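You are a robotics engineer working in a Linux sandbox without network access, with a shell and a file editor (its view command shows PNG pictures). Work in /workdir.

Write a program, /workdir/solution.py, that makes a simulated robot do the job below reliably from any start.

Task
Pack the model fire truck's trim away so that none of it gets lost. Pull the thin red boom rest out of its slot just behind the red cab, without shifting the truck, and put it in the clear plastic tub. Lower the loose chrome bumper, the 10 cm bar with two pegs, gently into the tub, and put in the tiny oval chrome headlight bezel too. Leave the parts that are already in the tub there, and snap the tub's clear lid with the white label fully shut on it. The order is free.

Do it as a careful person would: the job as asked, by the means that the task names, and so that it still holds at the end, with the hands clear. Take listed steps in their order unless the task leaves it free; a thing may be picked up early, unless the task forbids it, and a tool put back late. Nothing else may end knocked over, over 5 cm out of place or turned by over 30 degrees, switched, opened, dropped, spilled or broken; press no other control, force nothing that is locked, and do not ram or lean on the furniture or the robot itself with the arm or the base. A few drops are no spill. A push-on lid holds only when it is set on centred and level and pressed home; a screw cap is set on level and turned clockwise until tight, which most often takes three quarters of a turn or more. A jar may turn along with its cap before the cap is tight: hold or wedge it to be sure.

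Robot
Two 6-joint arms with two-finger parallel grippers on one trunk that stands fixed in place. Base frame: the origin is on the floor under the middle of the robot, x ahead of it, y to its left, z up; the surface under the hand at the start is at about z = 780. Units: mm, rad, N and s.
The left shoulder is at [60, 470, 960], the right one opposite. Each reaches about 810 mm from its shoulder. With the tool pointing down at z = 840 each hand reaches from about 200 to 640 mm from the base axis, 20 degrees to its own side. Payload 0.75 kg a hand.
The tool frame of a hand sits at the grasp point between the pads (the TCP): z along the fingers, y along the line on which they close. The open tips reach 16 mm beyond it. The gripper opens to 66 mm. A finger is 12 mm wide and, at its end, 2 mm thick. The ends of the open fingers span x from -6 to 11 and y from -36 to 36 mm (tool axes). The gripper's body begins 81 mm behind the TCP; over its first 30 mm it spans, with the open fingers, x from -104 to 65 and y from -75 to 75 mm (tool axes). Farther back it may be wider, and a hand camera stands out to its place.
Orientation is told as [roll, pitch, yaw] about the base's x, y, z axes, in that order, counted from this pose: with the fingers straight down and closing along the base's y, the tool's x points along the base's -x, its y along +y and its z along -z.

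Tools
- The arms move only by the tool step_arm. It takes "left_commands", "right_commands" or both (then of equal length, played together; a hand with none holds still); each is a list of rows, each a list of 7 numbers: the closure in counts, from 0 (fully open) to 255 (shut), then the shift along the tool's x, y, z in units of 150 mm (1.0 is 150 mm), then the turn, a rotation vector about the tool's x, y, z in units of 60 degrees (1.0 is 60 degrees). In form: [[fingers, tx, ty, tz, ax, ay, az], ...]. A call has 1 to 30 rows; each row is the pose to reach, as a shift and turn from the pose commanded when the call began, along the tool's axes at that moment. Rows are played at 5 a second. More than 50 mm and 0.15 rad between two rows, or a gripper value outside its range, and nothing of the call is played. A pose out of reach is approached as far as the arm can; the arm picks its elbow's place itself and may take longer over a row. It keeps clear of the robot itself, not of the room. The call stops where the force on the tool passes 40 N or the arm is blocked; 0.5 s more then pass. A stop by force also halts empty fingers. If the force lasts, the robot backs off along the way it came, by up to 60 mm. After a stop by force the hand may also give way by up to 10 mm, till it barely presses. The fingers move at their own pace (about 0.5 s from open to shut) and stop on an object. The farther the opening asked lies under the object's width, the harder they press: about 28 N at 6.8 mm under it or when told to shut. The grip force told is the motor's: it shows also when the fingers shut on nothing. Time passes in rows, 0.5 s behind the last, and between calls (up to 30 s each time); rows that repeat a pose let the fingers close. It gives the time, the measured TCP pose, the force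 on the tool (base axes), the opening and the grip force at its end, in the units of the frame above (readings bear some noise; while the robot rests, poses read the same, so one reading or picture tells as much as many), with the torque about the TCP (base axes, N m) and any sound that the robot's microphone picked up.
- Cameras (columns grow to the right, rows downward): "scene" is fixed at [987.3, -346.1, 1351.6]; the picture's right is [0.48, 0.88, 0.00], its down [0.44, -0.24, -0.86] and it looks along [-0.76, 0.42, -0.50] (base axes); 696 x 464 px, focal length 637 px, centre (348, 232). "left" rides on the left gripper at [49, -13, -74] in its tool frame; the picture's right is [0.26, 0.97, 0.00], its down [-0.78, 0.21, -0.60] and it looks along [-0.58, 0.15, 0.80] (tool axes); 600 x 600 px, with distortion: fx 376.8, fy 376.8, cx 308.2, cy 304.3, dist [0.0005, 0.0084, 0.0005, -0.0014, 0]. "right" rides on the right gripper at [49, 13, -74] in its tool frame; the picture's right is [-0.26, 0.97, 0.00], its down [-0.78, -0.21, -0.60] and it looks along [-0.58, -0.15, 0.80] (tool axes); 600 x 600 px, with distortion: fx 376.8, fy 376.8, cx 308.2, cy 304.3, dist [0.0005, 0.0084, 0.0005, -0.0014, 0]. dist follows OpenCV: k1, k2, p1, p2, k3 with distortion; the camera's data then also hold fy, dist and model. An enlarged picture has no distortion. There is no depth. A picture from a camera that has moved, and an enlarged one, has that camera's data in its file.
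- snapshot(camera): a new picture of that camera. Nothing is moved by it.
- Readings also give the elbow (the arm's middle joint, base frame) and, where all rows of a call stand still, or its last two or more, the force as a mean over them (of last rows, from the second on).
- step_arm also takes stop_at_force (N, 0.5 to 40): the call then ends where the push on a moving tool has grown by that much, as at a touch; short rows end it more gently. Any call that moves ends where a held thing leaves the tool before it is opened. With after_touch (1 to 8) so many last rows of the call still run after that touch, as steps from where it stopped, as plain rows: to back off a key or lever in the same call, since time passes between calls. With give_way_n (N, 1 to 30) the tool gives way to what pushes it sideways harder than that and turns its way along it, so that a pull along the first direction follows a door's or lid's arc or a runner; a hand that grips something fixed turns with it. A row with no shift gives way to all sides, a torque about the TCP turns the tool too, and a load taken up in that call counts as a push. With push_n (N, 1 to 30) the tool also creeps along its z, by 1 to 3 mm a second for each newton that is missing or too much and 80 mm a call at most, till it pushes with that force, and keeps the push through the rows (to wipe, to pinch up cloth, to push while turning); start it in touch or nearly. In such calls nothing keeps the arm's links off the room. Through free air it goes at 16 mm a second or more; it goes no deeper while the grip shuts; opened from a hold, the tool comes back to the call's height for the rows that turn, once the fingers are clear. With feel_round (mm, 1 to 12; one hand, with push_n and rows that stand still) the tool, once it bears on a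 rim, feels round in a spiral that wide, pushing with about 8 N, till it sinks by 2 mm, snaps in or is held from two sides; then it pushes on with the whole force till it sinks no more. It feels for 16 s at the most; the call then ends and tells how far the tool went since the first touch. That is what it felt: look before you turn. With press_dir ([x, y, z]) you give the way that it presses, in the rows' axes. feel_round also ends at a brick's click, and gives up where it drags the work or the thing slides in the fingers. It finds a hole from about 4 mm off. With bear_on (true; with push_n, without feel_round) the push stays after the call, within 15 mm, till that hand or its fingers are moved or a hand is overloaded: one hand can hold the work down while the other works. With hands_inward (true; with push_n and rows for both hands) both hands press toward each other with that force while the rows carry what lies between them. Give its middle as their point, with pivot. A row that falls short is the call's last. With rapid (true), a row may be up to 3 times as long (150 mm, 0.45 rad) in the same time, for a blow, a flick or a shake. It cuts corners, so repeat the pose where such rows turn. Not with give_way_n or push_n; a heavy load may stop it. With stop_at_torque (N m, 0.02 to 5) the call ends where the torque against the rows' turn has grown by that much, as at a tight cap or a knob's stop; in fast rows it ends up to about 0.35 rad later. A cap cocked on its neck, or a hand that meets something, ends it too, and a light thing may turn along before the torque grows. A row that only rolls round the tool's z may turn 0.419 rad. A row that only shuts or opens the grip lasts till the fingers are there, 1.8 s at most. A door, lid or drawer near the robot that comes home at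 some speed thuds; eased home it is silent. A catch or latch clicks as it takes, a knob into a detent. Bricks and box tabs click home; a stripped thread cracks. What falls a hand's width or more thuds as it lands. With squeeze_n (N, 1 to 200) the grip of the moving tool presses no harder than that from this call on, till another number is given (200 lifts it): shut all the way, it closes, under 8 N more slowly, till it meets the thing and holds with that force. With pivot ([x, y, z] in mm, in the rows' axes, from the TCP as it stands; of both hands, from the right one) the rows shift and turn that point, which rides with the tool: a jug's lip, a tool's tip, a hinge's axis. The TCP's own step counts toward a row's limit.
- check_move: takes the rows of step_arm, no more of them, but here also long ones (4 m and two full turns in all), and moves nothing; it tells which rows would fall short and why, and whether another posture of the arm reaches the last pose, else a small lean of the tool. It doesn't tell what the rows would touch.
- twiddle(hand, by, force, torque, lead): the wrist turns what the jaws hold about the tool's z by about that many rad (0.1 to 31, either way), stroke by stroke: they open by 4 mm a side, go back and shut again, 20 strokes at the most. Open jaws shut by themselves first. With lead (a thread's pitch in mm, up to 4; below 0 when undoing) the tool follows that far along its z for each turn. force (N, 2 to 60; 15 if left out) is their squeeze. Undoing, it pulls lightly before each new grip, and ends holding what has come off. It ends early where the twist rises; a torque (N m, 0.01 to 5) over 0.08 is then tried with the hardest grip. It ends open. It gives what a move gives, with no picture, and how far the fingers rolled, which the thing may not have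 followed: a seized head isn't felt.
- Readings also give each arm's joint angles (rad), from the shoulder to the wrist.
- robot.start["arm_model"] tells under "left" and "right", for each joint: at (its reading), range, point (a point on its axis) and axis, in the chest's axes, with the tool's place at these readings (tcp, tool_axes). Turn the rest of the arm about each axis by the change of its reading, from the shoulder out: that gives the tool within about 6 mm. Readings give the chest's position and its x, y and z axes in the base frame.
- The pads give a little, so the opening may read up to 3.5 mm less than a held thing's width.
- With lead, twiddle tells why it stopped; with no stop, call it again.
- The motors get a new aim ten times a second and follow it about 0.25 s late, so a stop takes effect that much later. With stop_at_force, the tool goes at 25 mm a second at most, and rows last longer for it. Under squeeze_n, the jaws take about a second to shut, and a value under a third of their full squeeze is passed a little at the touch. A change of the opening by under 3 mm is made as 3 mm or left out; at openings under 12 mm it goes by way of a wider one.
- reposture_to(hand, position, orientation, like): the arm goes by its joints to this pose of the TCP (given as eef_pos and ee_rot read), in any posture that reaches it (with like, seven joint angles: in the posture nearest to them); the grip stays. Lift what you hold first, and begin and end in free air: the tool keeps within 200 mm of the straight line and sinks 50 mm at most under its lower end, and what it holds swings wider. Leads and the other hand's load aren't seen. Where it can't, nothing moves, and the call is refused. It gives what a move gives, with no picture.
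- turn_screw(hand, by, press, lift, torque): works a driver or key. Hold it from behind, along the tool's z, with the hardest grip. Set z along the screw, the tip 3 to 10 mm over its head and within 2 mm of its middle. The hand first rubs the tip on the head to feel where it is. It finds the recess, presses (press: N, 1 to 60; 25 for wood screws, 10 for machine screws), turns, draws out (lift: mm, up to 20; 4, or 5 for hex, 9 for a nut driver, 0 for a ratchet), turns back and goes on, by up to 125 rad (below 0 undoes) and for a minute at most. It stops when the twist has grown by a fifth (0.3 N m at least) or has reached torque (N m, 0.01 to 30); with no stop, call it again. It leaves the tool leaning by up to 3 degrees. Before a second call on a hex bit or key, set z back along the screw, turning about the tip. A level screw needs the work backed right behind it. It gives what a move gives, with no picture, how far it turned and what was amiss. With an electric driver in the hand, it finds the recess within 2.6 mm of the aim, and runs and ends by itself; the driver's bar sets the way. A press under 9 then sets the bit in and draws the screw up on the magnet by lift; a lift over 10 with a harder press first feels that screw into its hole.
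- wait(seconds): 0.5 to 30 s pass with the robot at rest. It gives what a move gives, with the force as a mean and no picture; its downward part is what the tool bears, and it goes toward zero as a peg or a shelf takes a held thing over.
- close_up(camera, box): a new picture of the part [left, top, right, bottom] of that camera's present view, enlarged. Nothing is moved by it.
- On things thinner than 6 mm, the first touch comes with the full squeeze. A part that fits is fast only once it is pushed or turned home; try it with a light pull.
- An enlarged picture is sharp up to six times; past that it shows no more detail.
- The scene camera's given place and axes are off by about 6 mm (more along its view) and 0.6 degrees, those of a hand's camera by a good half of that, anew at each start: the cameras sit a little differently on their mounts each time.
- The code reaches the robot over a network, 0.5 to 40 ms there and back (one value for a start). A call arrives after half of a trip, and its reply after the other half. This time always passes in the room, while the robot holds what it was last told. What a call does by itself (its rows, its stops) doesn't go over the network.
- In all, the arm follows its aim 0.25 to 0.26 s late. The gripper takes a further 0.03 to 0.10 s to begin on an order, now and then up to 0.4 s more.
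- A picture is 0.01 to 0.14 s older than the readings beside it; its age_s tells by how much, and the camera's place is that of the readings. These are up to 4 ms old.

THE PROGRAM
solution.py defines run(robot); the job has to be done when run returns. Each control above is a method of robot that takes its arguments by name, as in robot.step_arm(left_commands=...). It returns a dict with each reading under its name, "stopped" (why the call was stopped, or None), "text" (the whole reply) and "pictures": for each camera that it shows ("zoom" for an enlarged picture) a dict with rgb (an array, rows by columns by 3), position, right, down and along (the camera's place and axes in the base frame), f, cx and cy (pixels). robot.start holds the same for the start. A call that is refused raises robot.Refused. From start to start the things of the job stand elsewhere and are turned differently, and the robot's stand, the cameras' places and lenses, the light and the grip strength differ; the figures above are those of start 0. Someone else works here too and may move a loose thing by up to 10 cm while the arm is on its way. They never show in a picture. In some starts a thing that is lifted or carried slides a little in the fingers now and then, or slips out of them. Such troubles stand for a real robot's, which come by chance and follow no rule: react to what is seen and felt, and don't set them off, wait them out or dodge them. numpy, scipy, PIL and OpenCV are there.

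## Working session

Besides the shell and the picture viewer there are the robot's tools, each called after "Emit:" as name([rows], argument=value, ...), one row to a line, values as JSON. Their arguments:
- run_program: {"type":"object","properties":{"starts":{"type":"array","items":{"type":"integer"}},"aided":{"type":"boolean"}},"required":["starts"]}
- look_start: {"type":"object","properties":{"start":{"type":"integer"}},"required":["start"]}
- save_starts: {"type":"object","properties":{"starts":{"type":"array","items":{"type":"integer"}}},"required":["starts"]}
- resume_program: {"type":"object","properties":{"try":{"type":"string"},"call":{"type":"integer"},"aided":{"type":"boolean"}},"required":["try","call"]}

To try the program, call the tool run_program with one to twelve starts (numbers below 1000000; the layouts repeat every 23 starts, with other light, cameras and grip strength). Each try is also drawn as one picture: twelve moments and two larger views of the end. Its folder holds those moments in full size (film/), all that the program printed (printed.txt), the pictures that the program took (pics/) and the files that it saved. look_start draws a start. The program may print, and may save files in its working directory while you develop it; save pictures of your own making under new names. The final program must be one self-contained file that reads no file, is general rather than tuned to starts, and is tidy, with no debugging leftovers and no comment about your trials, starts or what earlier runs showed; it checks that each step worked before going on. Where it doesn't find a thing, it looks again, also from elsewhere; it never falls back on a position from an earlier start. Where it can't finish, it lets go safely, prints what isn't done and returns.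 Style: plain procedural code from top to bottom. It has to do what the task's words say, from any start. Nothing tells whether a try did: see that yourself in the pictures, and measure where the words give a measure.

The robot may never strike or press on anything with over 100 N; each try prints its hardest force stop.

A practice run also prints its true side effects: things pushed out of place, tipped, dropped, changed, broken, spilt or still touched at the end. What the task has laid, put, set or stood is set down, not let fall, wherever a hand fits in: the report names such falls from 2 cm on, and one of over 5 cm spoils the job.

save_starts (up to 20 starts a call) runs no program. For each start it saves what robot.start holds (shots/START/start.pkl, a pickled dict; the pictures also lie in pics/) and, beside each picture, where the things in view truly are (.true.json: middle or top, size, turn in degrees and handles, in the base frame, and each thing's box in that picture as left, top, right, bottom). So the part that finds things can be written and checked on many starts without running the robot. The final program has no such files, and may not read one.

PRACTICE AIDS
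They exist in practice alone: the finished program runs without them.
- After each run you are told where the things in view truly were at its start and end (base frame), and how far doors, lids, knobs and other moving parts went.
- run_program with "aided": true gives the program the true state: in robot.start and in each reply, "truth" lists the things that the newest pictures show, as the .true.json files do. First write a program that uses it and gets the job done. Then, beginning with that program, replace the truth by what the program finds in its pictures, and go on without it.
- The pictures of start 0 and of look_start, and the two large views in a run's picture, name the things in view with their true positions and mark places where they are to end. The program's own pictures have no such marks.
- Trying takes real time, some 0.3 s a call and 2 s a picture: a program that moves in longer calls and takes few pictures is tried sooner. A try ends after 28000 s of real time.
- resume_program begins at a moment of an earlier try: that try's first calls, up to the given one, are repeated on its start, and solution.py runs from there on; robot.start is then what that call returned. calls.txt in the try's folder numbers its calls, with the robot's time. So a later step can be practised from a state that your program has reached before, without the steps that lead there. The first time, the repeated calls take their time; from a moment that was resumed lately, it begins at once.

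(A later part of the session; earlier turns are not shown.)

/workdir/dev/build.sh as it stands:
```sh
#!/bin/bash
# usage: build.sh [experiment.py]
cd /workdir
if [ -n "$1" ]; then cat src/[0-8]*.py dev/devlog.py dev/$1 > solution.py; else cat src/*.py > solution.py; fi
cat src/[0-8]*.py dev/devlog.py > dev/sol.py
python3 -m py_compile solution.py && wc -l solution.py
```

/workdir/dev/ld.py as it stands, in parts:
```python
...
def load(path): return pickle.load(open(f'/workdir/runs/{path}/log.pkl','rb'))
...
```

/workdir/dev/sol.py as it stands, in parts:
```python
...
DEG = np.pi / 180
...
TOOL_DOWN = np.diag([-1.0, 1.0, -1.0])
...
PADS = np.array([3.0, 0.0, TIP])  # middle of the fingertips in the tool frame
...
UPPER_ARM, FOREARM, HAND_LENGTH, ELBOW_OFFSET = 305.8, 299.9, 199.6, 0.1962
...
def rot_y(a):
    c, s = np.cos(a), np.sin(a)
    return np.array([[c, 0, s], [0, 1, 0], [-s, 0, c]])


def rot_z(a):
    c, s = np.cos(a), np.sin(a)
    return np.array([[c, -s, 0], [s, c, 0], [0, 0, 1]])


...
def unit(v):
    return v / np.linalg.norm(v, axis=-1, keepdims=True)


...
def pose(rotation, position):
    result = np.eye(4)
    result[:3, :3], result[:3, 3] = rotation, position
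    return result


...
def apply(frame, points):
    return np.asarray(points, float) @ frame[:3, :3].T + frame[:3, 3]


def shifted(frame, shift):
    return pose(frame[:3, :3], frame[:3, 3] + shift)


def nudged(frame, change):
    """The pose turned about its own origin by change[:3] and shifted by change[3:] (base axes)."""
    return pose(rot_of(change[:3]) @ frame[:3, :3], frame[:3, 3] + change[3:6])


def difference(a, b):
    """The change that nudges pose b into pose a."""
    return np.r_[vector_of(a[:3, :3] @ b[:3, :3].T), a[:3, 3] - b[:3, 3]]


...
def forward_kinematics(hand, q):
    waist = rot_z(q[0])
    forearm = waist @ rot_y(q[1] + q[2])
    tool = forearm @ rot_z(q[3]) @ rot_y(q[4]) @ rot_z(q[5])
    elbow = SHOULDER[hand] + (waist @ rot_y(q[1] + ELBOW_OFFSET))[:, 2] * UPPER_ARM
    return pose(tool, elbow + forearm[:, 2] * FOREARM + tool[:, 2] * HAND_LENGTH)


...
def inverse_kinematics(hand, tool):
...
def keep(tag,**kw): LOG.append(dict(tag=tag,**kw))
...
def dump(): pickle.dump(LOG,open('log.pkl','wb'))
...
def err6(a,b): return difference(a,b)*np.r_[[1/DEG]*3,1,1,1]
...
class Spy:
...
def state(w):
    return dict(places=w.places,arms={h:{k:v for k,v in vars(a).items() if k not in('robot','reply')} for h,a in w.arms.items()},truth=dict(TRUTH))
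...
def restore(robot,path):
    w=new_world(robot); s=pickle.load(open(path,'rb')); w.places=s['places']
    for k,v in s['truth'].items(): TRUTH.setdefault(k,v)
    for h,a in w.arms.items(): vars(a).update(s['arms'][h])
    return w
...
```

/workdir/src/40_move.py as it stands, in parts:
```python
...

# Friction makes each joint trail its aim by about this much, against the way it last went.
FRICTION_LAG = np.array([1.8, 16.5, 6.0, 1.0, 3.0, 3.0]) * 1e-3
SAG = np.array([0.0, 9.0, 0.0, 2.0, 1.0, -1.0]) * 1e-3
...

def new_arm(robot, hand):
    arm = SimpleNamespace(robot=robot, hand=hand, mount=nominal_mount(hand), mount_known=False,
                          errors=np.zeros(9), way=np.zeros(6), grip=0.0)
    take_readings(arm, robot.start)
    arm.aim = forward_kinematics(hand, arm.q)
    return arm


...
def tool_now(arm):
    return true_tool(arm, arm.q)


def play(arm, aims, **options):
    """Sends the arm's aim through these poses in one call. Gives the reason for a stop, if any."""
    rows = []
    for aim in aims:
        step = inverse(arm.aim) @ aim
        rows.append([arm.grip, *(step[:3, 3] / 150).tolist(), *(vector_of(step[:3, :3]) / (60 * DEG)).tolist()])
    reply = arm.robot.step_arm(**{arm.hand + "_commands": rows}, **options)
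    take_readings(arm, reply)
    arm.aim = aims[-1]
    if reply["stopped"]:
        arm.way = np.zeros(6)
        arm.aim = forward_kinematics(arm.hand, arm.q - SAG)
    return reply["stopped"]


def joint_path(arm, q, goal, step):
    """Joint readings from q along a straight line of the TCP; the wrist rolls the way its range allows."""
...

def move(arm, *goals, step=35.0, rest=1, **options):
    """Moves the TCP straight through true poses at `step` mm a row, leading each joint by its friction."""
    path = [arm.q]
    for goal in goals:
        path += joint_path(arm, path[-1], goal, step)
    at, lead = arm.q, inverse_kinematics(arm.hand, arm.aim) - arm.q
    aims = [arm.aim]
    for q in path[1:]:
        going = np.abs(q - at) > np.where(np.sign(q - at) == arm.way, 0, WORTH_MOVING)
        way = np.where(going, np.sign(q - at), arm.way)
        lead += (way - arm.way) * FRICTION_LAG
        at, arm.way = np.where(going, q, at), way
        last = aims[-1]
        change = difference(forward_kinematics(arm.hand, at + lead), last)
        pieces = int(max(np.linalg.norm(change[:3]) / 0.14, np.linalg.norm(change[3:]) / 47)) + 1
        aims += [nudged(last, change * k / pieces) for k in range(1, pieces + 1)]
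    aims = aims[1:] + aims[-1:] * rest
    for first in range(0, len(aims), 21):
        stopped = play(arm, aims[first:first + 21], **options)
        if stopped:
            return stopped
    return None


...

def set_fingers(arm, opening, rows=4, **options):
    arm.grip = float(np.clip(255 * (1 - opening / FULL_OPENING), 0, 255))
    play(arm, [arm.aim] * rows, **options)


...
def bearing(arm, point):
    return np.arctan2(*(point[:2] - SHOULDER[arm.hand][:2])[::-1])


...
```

```bash
cd /workdir/dev; cat > t12.py <<'EOF'
from ld import *
np.set_printoptions(precision=1,suppress=True,linewidth=200)
L=[e for e in load('012_start0') if 'aim' in e]
def jac(q): 
    T=forward_kinematics('left',q); return np.stack([difference(forward_kinematics('left',q+1e-5*np.eye(6)[j]),T)/1e-5 for j in range(6)],1)
q0=L[0]['q']
for e in L:
    J=jac(e['q']); tau=-J.T@np.r_[e['M'],e['F']/1000]
    T=forward_kinematics('left',e['q'])
    print('%-5s'%e['tag'],'dq',((e['q']-q0)*1e3)[:3],'lag',(e['aim']-e['q'])*1e3,'tau',np.round(tau[:3],1),'xyz lag',e['A'][:3,3]-T[:3,3])
EOF
python3 t12.py
```

```text
start dq [0. 0. 0.] lag [  5.3   0.8  -4.  -12.8  -7.6   8.9] tau [-2.7 -1.6 -5.2] xyz lag [ 1.8 -0.   0.2]
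hold  dq [ 3.   0.4 -2.6] lag [ 2.3  0.3 -1.3 -0.3 -6.  -5.7] tau [-2.4 -1.3 -4.8] xyz lag [ 1.4 -0.   0.7]
hold  dq [ 3.3 -0.2 -0.7] lag [ 2.   1.  -3.2 -1.5 -2.1 -4.5] tau [-1.4 -0.3 -3. ] xyz lag [1.1 0.2 0.6]
hold  dq [ 3.4  1.4 -3.7] lag [ 1.9 -0.6 -0.2 -1.2 -3.6 -4.2] tau [-0.5  0.7 -1.1] xyz lag [0.9 0.3 0.6]
diag  dq [ 5.6  5.8 -8.4] lag [ 2.5  3.  -3.9 -1.7 -4.1 -1.6] tau [-3.1 -1.7 -5.4] xyz lag [ 1.5 -0.  -0.3]
diag  dq [  8.7  12.9 -15.7] lag [ 2.   4.1 -5.1  0.4 -6.9 -2.9] tau [-2.7 -1.6 -5.3] xyz lag [ 1.8 -0.7 -0.1]
diag  dq [  9.4  22.6 -24.6] lag [ 4.   2.7 -5.  -3.9 -5.3  2.7] tau [-2.6 -1.4 -5.2] xyz lag [2.1 0.3 0.2]
diag  dq [ 13.1  33.5 -41.9] lag [ 3.   0.1  3.1  0.  -7.2 -3.1] tau [-2.3 -1.2 -4.3] xyz lag [ 1.4  0.7 -0.8]
diag  dq [ 15.2  39.8 -46.1] lag [ 3.5  2.3 -2.1 -0.6 -8.  -0.8] tau [-2.7 -1.7 -5.4] xyz lag [ 2.1  0.2 -0.2]
diag  dq [ 17.1  50.2 -57. ] lag [ 4.3  0.6 -0.9 -3.2 -7.1  1.4] tau [-2.7 -1.7 -5.3] xyz lag [2.  0.7 0.1]
diag  dq [ 19.7  57.8 -64. ] lag [ 4.3  1.9 -4.  -2.1 -6.9  1.1] tau [-2.9 -1.8 -5.4] xyz lag [2.4 0.5 0.6]
diag  dq [ 23.8  64.9 -72.8] lag [ 2.8  3.8 -5.6 -2.3 -3.6 -0.5] tau [-2.5 -1.2 -4.4] xyz lag [ 1.7  0.1 -0.3]
diag  dq [ 25.8  77.9 -89.1] lag [ 3.5  0.  -0.1 -3.2 -7.1 -0.6] tau [-2.9 -1.6 -5.1] xyz lag [1.6 0.4 0.2]
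diag  dq [  29.9   88.7 -106.5] lag [ 2.  -1.4  6.2  2.2 -4.1 -7.2] tau [-3.  -1.9 -5.4] xyz lag [ 0.7  1.2 -1. ]
diag  dq [  32.6   98.7 -119.2] lag [ 1.8 -1.9  7.4  1.6 -5.9 -6. ] tau [-2.6 -1.5 -4.5] xyz lag [ 0.6  0.9 -1.1]
diag  dq [  35.   108.2 -127.7] lag [ 2.  -1.6  3.8  0.2 -3.5 -3.3] tau [-2.3 -1.4 -4.1] xyz lag [ 0.7  0.9 -0.2]
hold  dq [  35.3  108.1 -127.6] lag [ 1.7 -1.5  3.7  0.3 -3.3 -3.5] tau [-1.5 -0.1 -2.2] xyz lag [ 0.6  0.8 -0.2]
hold  dq [  35.4  108.6 -128.2] lag [ 1.6 -2.   4.3  0.4 -3.3 -3.7] tau [-1.3 -0.1 -2.1] xyz lag [ 0.5  0.8 -0.1]
hold  dq [  35.7  108.6 -127.8] lag [ 1.3 -2.   3.9  0.4 -2.9 -3.7] tau [-1.2 -0.1 -2. ] xyz lag [0.4 0.7 0. ]
down  dq [  35.9  108.6 -127.4] lag [ 1.1 -1.6  9.5  3.  -7.3 -8.5] tau [-1.1  0.5 -1.5] xyz lag [ 0.3  0.6 -1.9]
down  dq [  35.7  109.8 -128.2] lag [ 1.3 -2.3 16.   3.6 -8.6 -9.3] tau [0.7 3.1 2.2] xyz lag [-0.1  1.2 -3.9]
down  dq [  36.   111.7 -122.1] lag [  1.   -3.7  15.5   4.9 -10.2  -9.2] tau [1.1 3.7 3.3] xyz lag [ 0.   0.8 -2.5]
down  dq [  36.3  111.7 -110.9] lag [ 0.7 -3.   9.8  3.9 -6.6 -8.7] tau [1.5 3.4 3.5] xyz lag [ 0.1  0.6 -1. ]
down  dq [  36.3  113.6 -113.6] lag [  0.7  -4.2  17.9   6.3 -10.9 -12.5] tau [0.7 2.9 2.2] xyz lag [-0.2  0.9 -2.9]
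down  dq [  36.3  114.3 -111.7] lag [  0.7  -4.2  21.2   6.2 -11.8 -12.2] tau [0.5 3.4 2.5] xyz lag [-0.5  1.1 -4.2]
down  dq [  37.   115.2 -101.4] lag [  0.   -4.2  15.9   5.1 -10.   -9.2] tau [0.8 3.4 3.2] xyz lag [-0.5  0.4 -2.3]
down  dq [ 36.8 115.  -98.7] lag [  0.2  -3.1  18.1   6.6 -12.6 -11.8] tau [-0.8  1.9  0. ] xyz lag [-0.4  0.4 -3.6]
down  dq [ 36.3 114.4 -94.9] lag [  0.7  -1.6  19.1   5.1 -10.3  -9.5] tau [0.9 3.9 3. ] xyz lag [-0.6  1.1 -5.4]
down  dq [ 36.3 116.3 -87.8] lag [  0.7  -2.4  16.7   4.8 -10.3  -9.5] tau [1.1 3.6 3.2] xyz lag [-0.4  0.8 -3.9]
down  dq [ 36.8 118.9 -85.8] lag [  0.2  -3.9  19.3   7.5 -12.2 -13.2] tau [-0.8  2.3  0.4] xyz lag [-0.5  0.7 -3.5]
down  dq [ 36.7 120.2 -76.7] lag [  0.3  -4.   14.6   4.9  -9.1 -10.4] tau [0.7 3.3 2.7] xyz lag [-0.4  0.6 -2. ]
tiny  dq [ 37.  120.1 -74.4] lag [-0.  -3.7 12.7  4.3 -7.6 -9.4] tau [1.2 3.4 3.3] xyz lag [-0.5  0.4 -1.6]
tiny  dq [ 37.1 121.2 -76. ] lag [ -0.1  -4.7  14.8   5.4  -9.8 -10.6] tau [-0.9  1.4 -0.3] xyz lag [-0.5  0.3 -1.5]
tiny  dq [ 37.1 121.3 -75.5] lag [ -0.1  -4.7  14.7   5.4  -9.8 -10.6] tau [-1.   1.1 -0.6] xyz lag [-0.5  0.3 -1.5]
tiny  dq [ 37.9 120.5 -73.8] lag [ -0.8  -3.8  13.5   7.6  -8.1 -13.5] tau [-0.8  1.7  0.2] xyz lag [-0.6  0.2 -1.5]
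tiny  dq [ 37.9 120.6 -73.4] lag [ -0.8  -3.8  13.5   7.6  -8.1 -13.5] tau [-0.6  1.5  0.1] xyz lag [-0.6  0.2 -1.5]
tiny  dq [ 37.4 121.2 -73. ] lag [ -0.4  -4.2  13.5   5.2  -8.9 -10.3] tau [-0.5  1.7  0.5] xyz lag [-0.6  0.1 -1.4]
tiny  dq [ 37.8 120.  -69.7] lag [ -0.8  -2.9  10.6   5.5  -6.2 -11.2] tau [-0.3  1.8  0.7] xyz lag [-0.6  0.1 -1.3]
tiny  dq [ 37.3 121.9 -72.7] lag [ -0.3  -4.7  14.1   4.9  -9.5 -11.5] tau [-0.3  1.9  0.6] xyz lag [-0.6  0.1 -1.3]
up    dq [ 37.8 120.1 -69. ] lag [-0.8 -4.8  3.8  0.9 -0.2 -5.2] tau [-1.7 -0.8 -2.8] xyz lag [-0.6 -0.   1.8]
up    dq [ 37.1 122.4 -75.1] lag [-0.1 -8.7  3.1 -0.1 -3.2 -3.5] tau [-2.1 -1.6 -3.4] xyz lag [-0.1 -0.4  4.9]
up    dq [ 37.6 120.4 -72.3] lag [-0.6 -8.2 -6.8 -1.2  2.7 -0.8] tau [-2.5 -2.5 -4.3] xyz lag [ 0.3 -0.8  8. ]
up    dq [ 37.3 121.7 -93.4] lag [ -0.3 -10.9   6.9   0.9  -3.9  -3.8] tau [-2.9 -2.4 -4.8] xyz lag [-0.4 -0.1  5. ]
up    dq [ 37.4 122.8 -96.3] lag [ -0.4 -13.3   2.1  -0.5   0.1  -0.5] tau [ 0.1 -0.4 -0.1] xyz lag [-0.3 -0.1  8.1]
up    dq [ 37.1 121.5 -94.5] lag [ -0.1 -13.   -7.6  -3.7   2.8   3.3] tau [-1.  -2.6 -3.1] xyz lag [ 0.3 -0.8 11.3]
up    dq [  38.1  119.1 -112.7] lag [ -1.1 -11.5   2.2   1.7  -1.3  -5.9] tau [-2.3 -3.  -4.7] xyz lag [-0.4 -0.5  7.2]
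up    dq [  37.6  120.7 -120.1] lag [ -0.6 -13.8   1.   -1.   -0.2  -0.9] tau [-1.  -1.4 -1.7] xyz lag [-0.4 -0.4  8.9]
up    dq [  36.7  122.8 -130.2] lag [  0.4 -16.5   2.1  -2.5  -3.9  -0.6] tau [-2.3 -3.4 -4.5] xyz lag [ 0.  -0.5 10.4]
up    dq [  37.   118.9 -138.8] lag [ -0.  -12.9   1.4  -0.   -2.5  -3. ] tau [-2.5 -3.1 -4.8] xyz lag [ 0.  -0.3  8.4]
up    dq [  37.2  118.  -150.1] lag [ -0.2 -12.    2.9  -1.1  -1.4  -2.5] tau [-2.7 -2.4 -3.9] xyz lag [-0.4 -0.1  7. ]
up    dq [  37.   118.9 -153.5] lag [ -0.  -12.8  -3.9  -2.   -0.1   0.2] tau [-2.2 -3.5 -4.8] xyz lag [ 0.1 -0.5 10.1]
up    dq [  37.6  116.5 -166.8] lag [ -0.6 -10.1  -1.3  -0.1   0.9  -2.1] tau [-1.3 -1.6 -2.4] xyz lag [-0.3 -0.2  7.3]
up    dq [  37.2  116.3 -174. ] lag [-0.2 -9.3 -5.3 -2.2  0.6 -0.4] tau [-2.7 -3.1 -4.8] xyz lag [ 0.  -0.6  8.2]
up    dq [  37.2  117.4 -185. ] lag [-0.2 -9.5 -5.9 -1.7 -1.3 -2.2] tau [-2.5 -3.3 -4.7] xyz lag [ 0.2 -0.9  8.8]
up    dq [  36.8  114.6 -204. ] lag [ 0.2 -5.7  0.8 -1.9 -2.5 -1.6] tau [-2.8 -2.6 -4.8] xyz lag [-0.1 -0.3  3.5]
ramp  dq [  37.3  117.2 -164.4] lag [ -0.3 -11.2   6.9   3.2  -5.8  -6.1] tau [2.  2.4 3.8] xyz lag [-0.1 -0.1  5.6]
ramp  dq [  37.6  122.8 -133.5] lag [ -0.6 -15.9  14.4   5.2 -10.8 -10.3] tau [2.  2.5 4. ] xyz lag [-0.4 -0.3  6.4]
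ramp  dq [ 37.4 121.7 -96.9] lag [ -0.4 -10.9  10.4   5.5  -8.4  -9.7] tau [2.  2.8 4. ] xyz lag [-0.1 -0.2  4.4]
ramp  dq [ 37.6 123.3 -68. ] lag [-0.5 -6.1  9.4  4.9 -8.9 -9.7] tau [1.1 2.5 3.1] xyz lag [-0.2 -0.5  1.5]
```

```bash
cd /workdir; python3 - <<'EOF'
p='src/40_move.py'; s=open(p).read()
a=s.index('# Friction makes'); b=s.index('def new_arm')
s=s[:a]+'''# Friction makes each joint trail its aim by this much, against the way it last went.
FRICTION = np.array([2.0, 18.0, 7.0, 1.2, 3.5, 3.5]) * 1e-3
SMALL_TURN = np.array([0.7, 1.5, 2.5, 2.0, 2.0, 3.0]) * 1e-3


'''+s[b:]
s=s.replace('''                          errors=np.zeros(9), way=np.zeros(6), grip=0.0)''','''                          errors=np.zeros(9), way=np.zeros(6), grip=0.0)''')
s=s.replace('''def play(arm''','''def aim_for(arm, q, way):
    """The aim that holds the joints at q when each has come this way (-1 to 1)."""
    sag = np.array([0.0, 3 - 17 * np.sin(q[1] + ELBOW_OFFSET), 0.0, 0.0, 0.0, 0.0]) * 1e-3
    return forward_kinematics(arm.hand, q + sag + way * FRICTION)


def play(arm''',1)
s=s.replace('''        arm.aim = forward_kinematics(arm.hand, arm.q - SAG)''','''        arm.aim = aim_for(arm, arm.q, arm.way)''')
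a=s.index('def move(arm'); b=s.index('def set_fingers')
s=s[:a]+'''def move(arm, *goals, step=35.0, rest=1, free=True, **options):
    """Moves the TCP straight through true poses at `step` mm a row, leading each joint by its friction.

    After a move that ends in free air, the readings tell anew where the arm's aim lies."""
    path = [arm.q]
    for goal in goals:
        path += joint_path(arm, path[-1], goal, step)
    aims, run = [arm.aim], np.zeros(6)
    for turn, q in zip(np.diff(path, axis=0), path[1:]):
        arm.way = np.clip(arm.way + turn / SMALL_TURN, -1, 1)
        run = np.where(run * turn > 0, run, 0) + turn
        last = aims[-1]
        change = difference(aim_for(arm, q, arm.way), last)
        pieces = int(max(np.linalg.norm(change[:3]) / 0.14, np.linalg.norm(change[3:]) / min(47, step + 5))) + 1
        aims += [nudged(last, change * k / pieces) for k in range(1, pieces + 1)]
    aims = aims[1:] + aims[-1:] * rest
    for first in range(0, len(aims), 21):
        stopped = play(arm, aims[first:first + 21], **options)
        if stopped:
            return stopped
    if free:
        within = (inverse_kinematics(arm.hand, arm.aim) - inverse_kinematics(arm.hand, aim_for(arm, arm.q, 0))) / FRICTION
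        arm.way = np.where(np.abs(run) > 4 * SMALL_TURN, arm.way, np.clip(within, -1, 1))
        arm.aim = aim_for(arm, arm.q, arm.way)
    return None


def outward_and_down(arm, goal):
    """A way in on which waist, shoulder and elbow all keep turning, so that none of them sticks."""
    return rot_z(bearing(arm, goal[:3, 3])) @ unit(np.array([0.42, 0.14, -0.9]))


def arrive(arm, goal, way=None, within=1.2, tries=3):
    """Brings the fingertips to a pose in short steps along one way. Tells whether they came near enough."""
    way = outward_and_down(arm, goal) if way is None else way
    for attempt in range(tries):
        far = 20 if attempt else 32
        if (move(arm, shifted(goal, -far * way), step=25) or move(arm, shifted(goal, -9 * way), step=8, rest=2)
                or move(arm, goal, step=5, rest=2)):
            return False
        miss = np.linalg.norm(apply(tool_now(arm), PADS) - apply(goal, PADS))
        if miss < within:
            break
    return bool(miss < within + 1.5)


'''+s[b:]
open(p,'w').write(s)
EOF
cat > dev/exp_c.py <<'EOF'
def run(robot):
    robot=Spy(robot); w=restore(robot,'/workdir/runs/009_start0/state.pkl'); arm=w.arms['left']
    rng=np.random.default_rng(0)
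    def e(g): return apply(tool_now(arm),PADS)-apply(g,PADS)
    try:
        R=rot_y(-47*DEG)@TOOL_DOWN@rot_z(np.pi)
        for name,g0,way in(('horn',pose(R,(605,53,905)),R[:,2]),('tub',pose(TOOL_DOWN,(410,40,880)),None),('near',pose(rot_z(1)@TOOL_DOWN,(300,250,850)),None)):
            move(arm,shifted(g0,(0,0,50))); print(name,'far move',e(shifted(g0,(0,0,50))))
            E=[];V=[];U=[]
            for k in range(6):
                g=shifted(g0,rng.uniform(-4,4,3)); arrive(arm,g,way,tries=1); E.append(np.r_[e(g),err6(tool_now(arm),g)[:3]])
                g=shifted(g,(0,0,-10)); move(arm,g,step=4,rest=2); V.append(e(g))
                g=shifted(g,(0,0,20)); move(arm,g,step=4,rest=2); U.append(e(g))
            print(np.c_[E,V,U])
    finally:
        keep('state',**state(w)); dump()
EOF
dev/build.sh exp_c.py
```

```text
802 solution.py
```

Emit:
resume_program(try="009_start0", call=40)

```text
start 0: the program ran to its end; ended at 260 s after 96 calls; force stops 0; side effects: none; picture: runs/013_start0/film.png
truly, at the start (base frame, mm): boom rest middle [638.0, 53.0, 854.0], turned -89.0 degrees; parts tub middle [414.0, 41.0, 805.0], turned -124.0 degrees; chrome bumper middle [376.0, 179.0, 792.0], turned -89.0 degrees; headlight bezel middle [433.0, 264.0, 782.0], turned -26.0 degrees; roof beacon middle [419.0, 23.0, 786.0], turned -128.0 degrees; tub lid middle [380.0, -150.0, 783.0], turned -90.0 degrees; model extinguisher middle [376.0, 61.0, 785.0], turned -118.0 degrees; roof beacon middle [439.0, 48.0, 786.0], turned -128.0 degrees; model extinguisher middle [389.0, 78.0, 785.0], turned -128.0 degrees; model fire truck middle [640.0, -49.0, 824.0], turned -89.0 degrees; rear left wheel middle [608.0, -175.0, 804.0], turned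 to -0.0 degrees (shut 0.0, open 360.0); front left wheel middle [595.0, 104.0, 804.0], turned to -0.0 degrees (shut 0.0, open 360.0); truck cab middle [637.0, 128.0, 841.0], turned -89.0 degrees; front right wheel middle [679.0, 106.0, 804.0], turned to -0.0 degrees (shut 0.0, open 360.0)
truly, at the end (base frame, mm): boom rest middle [638.0, 55.0, 854.0], turned -89.0 degrees; parts tub middle [414.0, 41.0, 805.0], turned -124.0 degrees; chrome bumper middle [376.0, 179.0, 792.0], turned -89.0 degrees; headlight bezel middle [433.0, 264.0, 782.0], turned -26.0 degrees; model extinguisher middle [389.0, 78.0, 785.0], turned -128.0 degrees; model extinguisher middle [376.0, 61.0, 785.0], turned -118.0 degrees; roof beacon middle [439.0, 48.0, 786.0], turned -128.0 degrees; roof beacon middle [419.0, 23.0, 786.0], turned -128.0 degrees; wax tin middle [555.0, -480.0, 787.0], turned -90.0 degrees; truck cab middle [637.0, 129.0, 841.0], turned -89.0 degrees; cement brush middle [545.0, -661.0, 783.0], turned -92.0 degrees; dusting brush middle [507.0, -684.0, 785.0], turned -89.0 degrees; wide paint brush middle [580.0, -662.0, 784.0], turned -86.0 degrees; clothes peg leg middle [521.0, 590.0, 790.0], turned to -0.0 degrees (shut 0.0, open 14.0); front right wheel middle [679.0, 108.0, 804.0], turned to -5.6 degrees (shut 0.0, open 360.0); tub lid middle [380.0, -150.0, 783.0], turned -90.0 degrees
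truly, parts that move: rear left wheel turns from 0 (shut) to 360 (open) degrees: -0 at the start, -5.6 to -0 on the way, -5.6 at the end; front left wheel turns from 0 (shut) to 360 (open) degrees: -0 at the start, -0 to -0 on the way, -0 at the end; front right wheel turns from 0 (shut) to 360 (open) degrees: -0 at the start, -5.6 to -0 on the way, -5.6 at the end; clothes peg leg turns from 0 (shut) to 14 (open) degrees: -0 at the start, -0 to -0 on the way, -0 at the end; clothes peg leg turns from 0 (shut) to 14 (open) degrees: -0 at the start, -0 to -0 on the way, -0 at the end; clothes peg leg turns from 0 (shut) to 14 (open) degrees: -0 at the start, -0 to -0 on the way, -0 at the end; clothes peg leg turns from 0 (shut) to 14 (open) degrees: -0 at the start, -0 to -0 on the way, -0 at the end
horn far move [ 0.1  0.8 -0.8]
[[-0.   0.1  0.5 -0.1 -0.2  0.1  0.4  0.9  0.2  0.2  0.3 -5.3]
 [ 1.  -2.3  1.1 -0.4  0.2 -0.1 -0.8 -0.3 -5.5 -0.1  1.6 -3. ]
 [ 0.8 -1.5  0.6 -0.2  0.1 -0.1 -0.3  1.8 -0.7  0.4  0.9 -7.1]
 [-0.8  1.3 -0.4  0.2  0.1  0.2  0.7  0.7  0.5  0.2  0.2 -6.7]
 [ 0.1 -0.5  0.5 -0.3 -0.1  0.   0.1  0.3  0.5 -0.6  0.5 -6.7]
 [-1.2  1.9 -0.7  0.1  0.3 -0.   1.8 -1.2  0.1  1.1 -1.4  2.1]]
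tub far move [-0.2  1.2  0.6]
[[ 0.4  0.1  0.4  0.2 -0.1 -0.4  0.9 -0.1 -0.5 -1.   1.9 -5.4]
 [-0.  -0.2  0.4 -0.1 -0.1 -0.1  0.4  0.9  0.1  1.4  0.7 -3. ]
 [ 1.2 -0.8 -0.  -0.1 -0.1 -0.3 -0.   1.5 -1.2  0.2  0.1 -0.6]
 [-0.6 -0.3 -0.2 -0.  -0.1 -0.1  1.7  1.1  1.   0.3  1.1 -3.6]
 [ 1.7  0.1  0.3 -0.1 -0.1 -0.2  0.1  0.7 -0.8  0.8 -0.1 -2.2]
 [-0.5 -0.1 -0.2 -0.1 -0.1 -0.1  0.1 -0.4  0.6  0.1  0.9 -3.8]]
near far move [-0.5  0.3  1.8]
[[ 0.8 -0.5  0.2  0.3 -0.2 -0.3  2.6 -1.8  0.8  0.9  0.1  1.9]
 [ 1.5 -1.1  0.8 -0.2 -0.4 -0.3 -1.   1.  -0.4  1.  -0.3  1.8]
 [ 0.2  0.1  0.1 -0.  -0.1 -0.   0.4  0.3  0.6  0.3 -0.4  1.7]
 [ 1.1 -0.7  0.3 -0.1 -0.1 -0.3  1.1 -0.2  0.6 -0.5  0.   1.9]
 [ 1.4 -0.4  0.8 -0.3 -0.4 -0.2  0.6  0.   0.5  0.8 -1.   2.4]
 [ 0.9 -0.8  0.8 -0.3 -0.3 -0.1 -0.2  0.8  0.2 -0.6  0.5 -0.1]]
```

```bash
cd /workdir; cat > dev/exp_c.py <<'EOF'
def run(robot):
    robot=Spy(robot); w=restore(robot,'/workdir/runs/009_start0/state.pkl'); arm=w.arms['left']
    R=rot_y(-47*DEG)@TOOL_DOWN@rot_z(np.pi); d=R[:,2]
    move(arm,pose(R,(605,53,945))); A=arm.aim.copy(); rad=rot_z(bearing(arm,A[:3,3]))
    E=[]
    for k in range(10):
        row=[]; at=-55
        for s,n,rest in((-55,3,1),(-32,3,2),(-20,2,2),(-15,1,2),(-10,1,6),(-7,1,2),(-4,1,2),(-2,1,2),(0,1,2)):
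            play(arm,[shifted(A,d*x) for x in np.linspace(at if s!=-55 else 0,s,n+1)[1:]]+[shifted(A,d*s)]*rest); at=s
            row.append(rad.T@(arm.aim[:3,3]-forward_kinematics('left',arm.q)[:3,3]))
        E.append(row)
    E=np.array(E); np.set_printoptions(precision=1)
    for j,n in enumerate(('radial','tang','z')): print(n); print(E[:,:,j]) if j!=1 else 0; print('mean',E[:,:,j].mean(0),'sd',E[:,:,j].std(0))
EOF
dev/build.sh exp_c.py
```

```text
799 solution.py
```

Emit:
resume_program(try="009_start0", call=40)

```text
start 0: the program ran to its end; ended at 215 s after 92 calls; force stops 0; side effects: none; picture: runs/014_start0/film.png
truly, at the start (base frame, mm): boom rest middle [638.0, 53.0, 854.0], turned -89.0 degrees; parts tub middle [414.0, 41.0, 805.0], turned -124.0 degrees; chrome bumper middle [376.0, 179.0, 792.0], turned -89.0 degrees; headlight bezel middle [433.0, 264.0, 782.0], turned -26.0 degrees; roof beacon middle [419.0, 23.0, 786.0], turned -128.0 degrees; tub lid middle [380.0, -150.0, 783.0], turned -90.0 degrees; model extinguisher middle [376.0, 61.0, 785.0], turned -118.0 degrees; roof beacon middle [439.0, 48.0, 786.0], turned -128.0 degrees; model extinguisher middle [389.0, 78.0, 785.0], turned -128.0 degrees; model fire truck middle [640.0, -49.0, 824.0], turned -89.0 degrees; rear left wheel middle [608.0, -175.0, 804.0], turned to -0.0 degrees (shut 0.0, open 360.0); front left wheel middle [595.0, 104.0, 804.0], turned to -0.0 degrees (shut 0.0, open 360.0); truck cab middle [637.0, 128.0, 841.0], turned -89.0 degrees; front right wheel middle [679.0, 106.0, 804.0], turned to -0.0 degrees (shut 0.0, open 360.0)
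truly, at the end (base frame, mm): boom rest middle [638.0, 53.0, 854.0], turned -89.0 degrees; parts tub middle [414.0, 41.0, 805.0], turned -124.0 degrees; chrome bumper middle [376.0, 179.0, 792.0], turned -89.0 degrees; headlight bezel middle [433.0, 264.0, 782.0], turned -26.0 degrees; truck cab middle [637.0, 128.0, 841.0], turned -89.0 degrees; model fire truck middle [640.0, -49.0, 824.0], turned -89.0 degrees; front right wheel middle [679.0, 106.0, 804.0], turned to -0.0 degrees (shut 0.0, open 360.0); roof beacon middle [439.0, 48.0, 786.0], turned -128.0 degrees; roof beacon middle [419.0, 23.0, 786.0], turned -128.0 degrees; model extinguisher middle [389.0, 78.0, 785.0], turned -128.0 degrees; model extinguisher middle [376.0, 61.0, 785.0], turned -118.0 degrees; wax tin middle [555.0, -480.0, 787.0], turned -90.0 degrees; tub lid middle [380.0, -150.0, 783.0], turned -90.0 degrees; cement brush middle [545.0, -661.0, 783.0], turned -92.0 degrees; dusting brush middle [507.0, -684.0, 785.0], turned -89.0 degrees; wide paint brush middle [580.0, -662.0, 784.0], turned -86.0 degrees
truly, parts that move: rear left wheel turns from 0 (shut) to 360 (open) degrees: -0 at the start, -0 to -0 on the way, -0 at the end; front left wheel turns from 0 (shut) to 360 (open) degrees: -0 at the start, -0 to -0 on the way, -0 at the end; front right wheel turns from 0 (shut) to 360 (open) degrees: -0 at the start, -0 to -0 on the way, -0 at the end; clothes peg leg turns from 0 (shut) to 14 (open) degrees: -0 at the start, -0 to -0 on the way, -0 at the end; clothes peg leg turns from 0 (shut) to 14 (open) degrees: -0 at the start, -0 to -0 on the way, -0 at the end; clothes peg leg turns from 0 (shut) to 14 (open) degrees: -0 at the start, -0 to -0 on the way, -0 at the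 end
radial
[[-2.   1.4  1.2  0.5 -0.4 -0.2 -0.3 -0.1 -0.1]
 [-2.2  1.7  1.5  1.3  0.8 -0.4 -0.   0.6 -0.2]
 [-1.8  1.9  1.   0.9  1.   0.2  0.6  0.1  0.5]
 [-2.4  1.5  1.5  0.2  1.3  0.1 -0.1 -0.1 -0. ]
 [-3.1  1.2  1.1  0.1  0.2  0.4  0.4 -0.5 -0.1]
 [-2.5  1.9  1.9  0.9  0.6  0.4 -0.2 -0.4  0.4]
 [-1.8  1.7  1.4  0.5  0.2  0.5  0.1  0.1  0.7]
 [-2.6  1.8  1.1  1.1  0.5  0.7  0.2  0.2 -0.4]
 [-1.6  2.7  0.8  0.4  0.4 -0.   0.2  0.1  0.3]
 [-2.2  1.5  1.9  2.3  0.7  0.4  0.6 -0.1  0.4]]
mean [-2.2  1.7  1.4  0.8  0.5  0.2  0.1 -0.   0.1] sd [0.4 0.4 0.4 0.6 0.4 0.3 0.3 0.3 0.3]
tang
mean [-0.1  1.9  2.4  2.4  2.3  2.5  2.5  2.5  2.5] sd [0.5 0.4 0.3 0.2 0.2 0.4 0.4 0.4 0.3]
z
[[21.7 -0.6 -1.1 -1.3 -2.  -1.7 -2.1 -1.5 -1.5]
 [21.9  0.2 -1.2 -0.2 -1.7 -1.3 -1.3 -1.8 -0.8]
 [21.3 -0.7 -1.3 -1.  -1.1 -1.  -0.8 -1.3 -1.5]
 [21.6 -0.4 -1.1 -1.2 -1.2 -0.7 -1.1 -1.6 -1.8]
 [22.8 -0.8 -1.1 -1.  -1.1 -0.9 -1.9 -1.5 -1.1]
 [22.   0.2 -0.5 -0.3 -0.7 -0.9 -0.9 -1.1 -0.9]
 [21.3 -0.8 -0.6 -0.6 -1.4 -1.  -1.1 -2.  -1.6]
 [21.5 -0.8 -0.9 -0.6 -1.2 -0.8 -1.7 -2.2 -1.1]
 [22.  -0.6 -0.9 -0.7 -1.5 -0.7 -1.  -1.6 -0.3]
 [21.6  0.2 -0.5 -0.1 -0.7 -0.8 -0.7 -1.3 -0.5]]
mean [21.8 -0.4 -0.9 -0.7 -1.3 -1.  -1.2 -1.5 -1.1] sd [0.4 0.4 0.3 0.4 0.4 0.3 0.5 0.3 0.5]
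```

```bash
cd /workdir; python3 - <<'EOF'
p='src/40_move.py'; s=open(p).read()
a=s.index('def arrive'); b=s.index('def set_fingers')
s=s[:a]+'''def creep(arm, goal, step=5.0):
    """Brings the fingertips on to a near place, going the way they last went and so with the same lag."""
    shift = apply(goal, PADS) - apply(tool_now(arm), PADS)
    count = int(np.linalg.norm(shift) / step) + 1
    return play(arm, [shifted(arm.aim, shift * min(k / count, 1)) for k in range(1, count + 3)])


def arrive(arm, goal, way=None, within=1.2, tries=3):
    """Brings the fingertips to a pose in ever shorter steps. Tells whether they came near enough."""
    way = outward_and_down(arm, goal) if way is None else way
    for _ in range(tries):
        if (move(arm, shifted(goal, -RUN_UP * way), step=25) or move(arm, shifted(goal, -18 * way), step=8, rest=2)
                or any(creep(arm, shifted(goal, -left * way)) for left in (9, 4, 0))):
            return False
        miss = np.linalg.norm(apply(tool_now(arm), PADS) - apply(goal, PADS))
        if miss < within:
            break
    return bool(miss < within + 1.5)


'''+s[b:]
s=s.replace('''SMALL_TURN =''','''RUN_UP = 34.0
SMALL_TURN =''',1).replace("[2.0, 18.0, 7.0","[2.0, 19.0, 7.0")
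open(p,'w').write(s)
EOF
cat > dev/exp_c.py <<'EOF'
def run(robot):
    robot=Spy(robot); w=restore(robot,'/workdir/runs/009_start0/state.pkl'); arm=w.arms['left']
    rng=np.random.default_rng(0)
    def e(g): return apply(tool_now(arm),PADS)-apply(g,PADS)
    R=rot_y(-47*DEG)@TOOL_DOWN@rot_z(np.pi)
    for name,g0,way in(('horn',pose(R,(605,53,930)),R[:,2]),('tub',pose(TOOL_DOWN,(410,40,880)),None),('near',pose(rot_z(1)@TOOL_DOWN,(300,250,850)),None)):
        move(arm,shifted(g0,(0,0,50))); print(name,'far move',e(shifted(g0,(0,0,50))))
        E=[];V=[]
        for k in range(6):
            g=shifted(g0,rng.uniform(-4,4,3)); arrive(arm,g,way,tries=1); E.append(np.r_[e(g),err6(tool_now(arm),g)[:3]])
            g=shifted(g,(0,0,-6)); (creep(arm,g) if k%2 else move(arm,g,step=3,rest=2)); V.append(e(g))
        print(np.c_[E,V])
EOF
dev/build.sh exp_c.py
```

```text
805 solution.py
```

Emit:
resume_program(try="009_start0", call=40)

```text
start 0: the program ran to its end; ended at 256 s after 113 calls; force stops 0; side effects: none; picture: runs/015_start0/film.png
truly, at the start (base frame, mm): boom rest middle [638.0, 53.0, 854.0], turned -89.0 degrees; parts tub middle [414.0, 41.0, 805.0], turned -124.0 degrees; chrome bumper middle [376.0, 179.0, 792.0], turned -89.0 degrees; headlight bezel middle [433.0, 264.0, 782.0], turned -26.0 degrees; roof beacon middle [419.0, 23.0, 786.0], turned -128.0 degrees; tub lid middle [380.0, -150.0, 783.0], turned -90.0 degrees; model extinguisher middle [376.0, 61.0, 785.0], turned -118.0 degrees; roof beacon middle [439.0, 48.0, 786.0], turned -128.0 degrees; model extinguisher middle [389.0, 78.0, 785.0], turned -128.0 degrees; model fire truck middle [640.0, -49.0, 824.0], turned -89.0 degrees; rear left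 wheel middle [608.0, -175.0, 804.0], turned to -0.0 degrees (shut 0.0, open 360.0); front left wheel middle [595.0, 104.0, 804.0], turned to -0.0 degrees (shut 0.0, open 360.0); truck cab middle [637.0, 128.0, 841.0], turned -89.0 degrees; front right wheel middle [679.0, 106.0, 804.0], turned to -0.0 degrees (shut 0.0, open 360.0)
truly, at the end (base frame, mm): boom rest middle [638.0, 53.0, 854.0], turned -89.0 degrees; parts tub middle [414.0, 41.0, 805.0], turned -124.0 degrees; chrome bumper middle [376.0, 179.0, 792.0], turned -89.0 degrees; headlight bezel middle [433.0, 264.0, 782.0], turned -26.0 degrees; model extinguisher middle [389.0, 78.0, 785.0], turned -128.0 degrees; model extinguisher middle [376.0, 61.0, 785.0], turned -118.0 degrees; roof beacon middle [439.0, 48.0, 786.0], turned -128.0 degrees; roof beacon middle [419.0, 23.0, 786.0], turned -128.0 degrees; wax tin middle [555.0, -480.0, 787.0], turned -90.0 degrees; truck cab middle [637.0, 128.0, 841.0], turned -89.0 degrees; cement brush middle [545.0, -661.0, 783.0], turned -92.0 degrees; dusting brush middle [507.0, -684.0, 785.0], turned -89.0 degrees; front right wheel middle [679.0, 106.0, 804.0], turned to -0.0 degrees (shut 0.0, open 360.0); wide paint brush middle [580.0, -662.0, 784.0], turned -86.0 degrees; clothes peg leg middle [521.0, 590.0, 790.0], turned to -0.0 degrees (shut 0.0, open 14.0); clothes peg middle [520.0, 585.0, 784.0], turned -95.0 degrees
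truly, parts that move: rear left wheel turns from 0 (shut) to 360 (open) degrees: -0 at the start, -0 to -0 on the way, -0 at the end; front left wheel turns from 0 (shut) to 360 (open) degrees: -0 at the start, -0 to -0 on the way, -0 at the end; front right wheel turns from 0 (shut) to 360 (open) degrees: -0 at the start, -0 to -0 on the way, -0 at the end; clothes peg leg turns from 0 (shut) to 14 (open) degrees: -0 at the start, -0 to -0 on the way, -0 at the end; clothes peg leg turns from 0 (shut) to 14 (open) degrees: -0 at the start, -0 to -0 on the way, -0 at the end; clothes peg leg turns from 0 (shut) to 14 (open) degrees: -0 at the start, -0 to -0 on the way, -0 at the end; clothes peg leg turns from 0 (shut) to 14 (open) degrees: -0 at the start, -0 to -0 on the way, -0 at the end
horn far move [-0.1  0.5 -1.4]
[[ 0.2 -0.8 -0.9 -0.2 -0.4 -0.3  0.2 -0.   2.4]
 [-0.2 -0.5  0.4 -0.4 -0.3 -0.3  1.5 -1.5  5.8]
 [-0.3 -1.1  0.4  0.  -0.1  0.  -1.4  1.2 -2.9]
 [ 0.2 -0.   3.3 -0.4 -0.4  0.   0.3  0.3 -0.3]
 [ 0.2 -0.2  0.2 -0.1 -0.  -0.2  0.8  1.1  0.5]
 [ 0.3  0.9 -1.2 -0.1 -0.1  0.1  1.1  0.   4.4]]
tub far move [ 1.1  1.6 -1.7]
[[-1.7  2.3 -3.4 -0.4  0.  -0.  -1.3  1.5 -0.1]
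 [ 0.1  0.1  0.4 -0.   0.1 -0.   2.4 -2.   3.6]
 [ 0.8 -0.5  0.3 -0.1 -0.1  0.3 -1.2 -1.1  0.1]
 [-0.4  0.9  0.3 -0.2  0.1  0.   1.5 -1.2  2. ]
 [-0.6  1.3 -1.2  0.1  0.1  0.1  0.4  0.3  2.8]
 [ 0.3 -0.4  0.6 -0.5 -0.2  0.4  1.7 -1.5  3.7]]
near far move [-1.1 -0.1  0.3]
[[ 0.6  0.  -0.7  0.7  0.7 -0.2  1.4 -0.5  0.2]
 [ 0.1  0.  -0.4  0.4  0.2 -0.1  1.6 -0.4  1. ]
 [ 0.2 -0.6  0.2  0.8  0.8 -0.1  0.4 -0.  -0.6]
 [ 0.6  0.1 -0.2 -0.   0.1 -0.4  2.5 -1.8  1.7]
 [ 0.  -0.5  0.6  0.6  0.7  0.1  0.3  0.4  1.7]
 [ 0.5 -0.4  0.8  0.2  0.4  0.4  2.8 -2.1  1.2]]
```

```bash
cd /workdir; cat > dev/exp_c.py <<'EOF'
_play=play; ROWS=[]
def play(arm,aims,**o):
    q0=arm.q.copy(); a0=arm.aim; r=_play(arm,aims,**o); T=forward_kinematics('left',arm.q); rad=rot_z(arm.q[0])
    ROWS.append(np.r_[len(aims),rad.T@(arm.aim[:3,3]-a0[:3,3]),rad.T@(arm.aim[:3,3]-T[:3,3]),(arm.q-q0)*1e3,(inverse_kinematics('left',arm.aim)-arm.q)*1e3]); return r
def run(robot):
    robot=Spy(robot); w=restore(robot,'/workdir/runs/009_start0/state.pkl'); arm=w.arms['left']
    rng=np.random.default_rng(0)
    def e(g): return apply(tool_now(arm),PADS)-apply(g,PADS)
    g0=pose(TOOL_DOWN,(410,40,880)); move(arm,shifted(g0,(0,0,50)))
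    for k in range(5):
        ROWS.clear(); g=shifted(g0,rng.uniform(-4,4,3)); arrive(arm,g,None,tries=1); x=e(g)
        g=shifted(g,(0,0,-6)); creep(arm,g)
        for r in ROWS: print(int(r[0]),'cmd',r[1:4],'lag',r[4:7],'dq',np.round(r[7:13]).astype(int),'qlag',np.round(r[13:]).astype(int))
        print('err',x)
EOF
dev/build.sh exp_c.py
```

```text
807 solution.py
```

Emit:
resume_program(try="009_start0", call=40)

```text
start 0: the program ran to its end; ended at 133 s after 31 calls; force stops 0; side effects: none; picture: runs/016_start0/film.png
truly, at the start (base frame, mm): boom rest middle [638.0, 53.0, 854.0], turned -89.0 degrees; parts tub middle [414.0, 41.0, 805.0], turned -124.0 degrees; chrome bumper middle [376.0, 179.0, 792.0], turned -89.0 degrees; headlight bezel middle [433.0, 264.0, 782.0], turned -26.0 degrees; roof beacon middle [419.0, 23.0, 786.0], turned -128.0 degrees; tub lid middle [380.0, -150.0, 783.0], turned -90.0 degrees; model extinguisher middle [376.0, 61.0, 785.0], turned -118.0 degrees; roof beacon middle [439.0, 48.0, 786.0], turned -128.0 degrees; model extinguisher middle [389.0, 78.0, 785.0], turned -128.0 degrees; model fire truck middle [640.0, -49.0, 824.0], turned -89.0 degrees; rear left wheel middle [608.0, -175.0, 804.0], turned to -0.0 degrees (shut 0.0, open 360.0); front left wheel middle [595.0, 104.0, 804.0], turned to -0.0 degrees (shut 0.0, open 360.0); truck cab middle [637.0, 128.0, 841.0], turned -89.0 degrees; front right wheel middle [679.0, 106.0, 804.0], turned to -0.0 degrees (shut 0.0, open 360.0)
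truly, at the end (base frame, mm): boom rest middle [638.0, 53.0, 854.0], turned -89.0 degrees; parts tub middle [414.0, 41.0, 805.0], turned -124.0 degrees; chrome bumper middle [376.0, 179.0, 792.0], turned -89.0 degrees; headlight bezel middle [433.0, 264.0, 782.0], turned -26.0 degrees; roof beacon middle [419.0, 23.0, 786.0], turned -128.0 degrees; roof beacon middle [439.0, 48.0, 786.0], turned -128.0 degrees; model extinguisher middle [376.0, 61.0, 785.0], turned -118.0 degrees; model extinguisher middle [389.0, 78.0, 785.0], turned -128.0 degrees; tub lid middle [380.0, -150.0, 783.0], turned -90.0 degrees; model fire truck middle [640.0, -49.0, 824.0], turned -89.0 degrees; truck cab middle [637.0, 128.0, 841.0], turned -89.0 degrees; front right wheel middle [679.0, 106.0, 804.0], turned to -0.0 degrees (shut 0.0, open 360.0); wax tin middle [555.0, -480.0, 787.0], turned -90.0 degrees; cement brush middle [545.0, -661.0, 783.0], turned -92.0 degrees; dusting brush middle [507.0, -684.0, 785.0], turned -89.0 degrees; wide paint brush middle [580.0, -662.0, 784.0], turned -86.0 degrees
truly, parts that move: rear left wheel turns from 0 (shut) to 360 (open) degrees: -0 at the start, -0 to -0 on the way, -0 at the end; front left wheel turns from 0 (shut) to 360 (open) degrees: -0 at the start, -0 to -0 on the way, -0 at the end; front right wheel turns from 0 (shut) to 360 (open) degrees: -0 at the start, -0 to -0 on the way, -0 at the end; clothes peg leg turns from 0 (shut) to 14 (open) degrees: -0 at the start, -0 to -0 on the way, -0 at the end; clothes peg leg turns from 0 (shut) to 14 (open) degrees: -0 at the start, -0 to -0 on the way, -0 at the end; clothes peg leg turns from 0 (shut) to 14 (open) degrees: -0 at the start, -0 to -0 on the way, -0 at the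 end
23.1  -8.3  60.7] lag [-1.2 -1.9 13.9] dq [ -10 -126   96    1   41  -10] qlag [ -3 -27   1  -1  10   4]
5 cmd [  9.7   3.7 -30.2] lag [ 0.5  2.  -3.7] dq [  1  44 -37   0  -8   9] qlag [ 4  6  1 -1 -6  5]
4 cmd [ 2.3  2.3 -9.3] lag [ 3.1  1.1 -3. ] dq [  4  16  -1   1 -10   2] qlag [  3   9  -7  -2 -10   5]
4 cmd [ 3.4  0.9 -5.1] lag [ 2.6  1.8 -2.6] dq [  0  23 -23   0   0   0] qlag [  4   7  -4  -2 -11   6]
3 cmd [ 1.1  1.2 -3.1] lag [ 2.5  0.8 -2.3] dq [ 4  8 -4  0 -5  4] qlag [  2   6  -4  -2 -11   5]
4 cmd [-0.1 -0.9 -5.8] lag [-0.6 -0.4 -6.6] dq [  0   2   1   0 -18   0] qlag [ 0  8  6 -2 -8  2]
err [ 0.8  0.5 -0.2]
4 cmd [-14.3  -3.7  49.8] lag [ 1.9 -2.8 17.6] dq [ -2 -69  39   0  59  -2] qlag [ -4 -33   2  -2  -5  -2]
5 cmd [ 12.5   3.  -26.9] lag [-0.7  2.  -6.6] dq [ -1  37 -46   0 -17   0] qlag [  4   7  10  -2 -10   3]
5 cmd [  1.    2.4 -12.2] lag [-0.9  0.7 -6. ] dq [  5  13   5   0 -30   2] qlag [ 2  8  5 -1 -4  4]
4 cmd [-0.9  0.5 -8. ] lag [-1.2  0.8 -6.2] dq [  1   3  21   0 -24   0] qlag [ 2  8  7 -1 -5  4]
3 cmd [ 1.4  0.7 -3.8] lag [-1.1  0.6 -4.7] dq [  2   9   2  -1 -12   2] qlag [1 9 0 0 2 3]
3 cmd [ 0.1 -0.2 -4.5] lag [-1.7  0.1 -7.1] dq [ 0  2  4  1 -9  0] qlag [ 1 11  2 -1  0  3]
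err [ 0.1  0.2 -1.5]
4 cmd [-12.5  -4.3  50.7] lag [-0.6 -2.  15.9] dq [ -4 -62  19  -1  66  -1] qlag [ -3 -28  -3  -1  13   1]
6 cmd [  7.4   3.8 -31.9] lag [ 2.6  1.7 -0.4] dq [  2  42 -28  -3 -11   2] qlag [  3   9 -15   1   2   5]
4 cmd [ 4.6  2.2 -6.2] lag [ 0.9  1.9 -3. ] dq [  3  25 -27   0   2   3] qlag [ 3 10 -8  1  1  4]
4 cmd [ 2.2  1.2 -5.2] lag [ 2.1  1.8 -2.5] dq [ 2 14 -7  0 -2  2] qlag [  3  10 -11   1  -1   4]
3 cmd [ 2.9  0.5 -3.1] lag [ 1.3  1.7 -2.7] dq [  1  16 -20   0  -1   1] qlag [  3  11 -13   1   4   4]
4 cmd [-1.  -0.1 -6.2] lag [-1.1  1.1 -6.7] dq [  1   3   2  -1 -11   1] qlag [ 1  9  6  2 -6  2]
err [ 0.7 -0.7  0.2]
4 cmd [-11.9 -11.9  59.3] lag [-0.3 -1.  16.2] dq [-18 -80  26   1  61 -17] qlag [ -3 -29  -1   4   9  -5]
5 cmd [ 10.2   4.3 -28.9] lag [ 1.3  2.1 -4.9] dq [  2  40 -40   1  -5   2] qlag [ 3  9 -1  2 -8  0]
5 cmd [  3.1   2.  -10.7] lag [ 1.7  1.5 -1.4] dq [  4  26  -9   0 -14   3] qlag [ 2  4 -3  2 -7  0]
3 cmd [ 2.   0.8 -3.6] lag [ 2.2  1.9 -1.8] dq [ 1 10 -7  0 -2  1] qlag [ 3  7 -7  1 -6  0]
3 cmd [ 2.1  0.9 -4. ] lag [ 1.8  2.  -1.2] dq [  1  16 -15   0  -1   1] qlag [ 3  5 -4  1 -6  1]
4 cmd [-0.4  0.1 -5.4] lag [-0.6  0.9 -3.7] dq [  2   2   6   1 -18   2] qlag [ 1  4  5  0 -4 -1]
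err [ 0.2 -0.4 -0.6]
```

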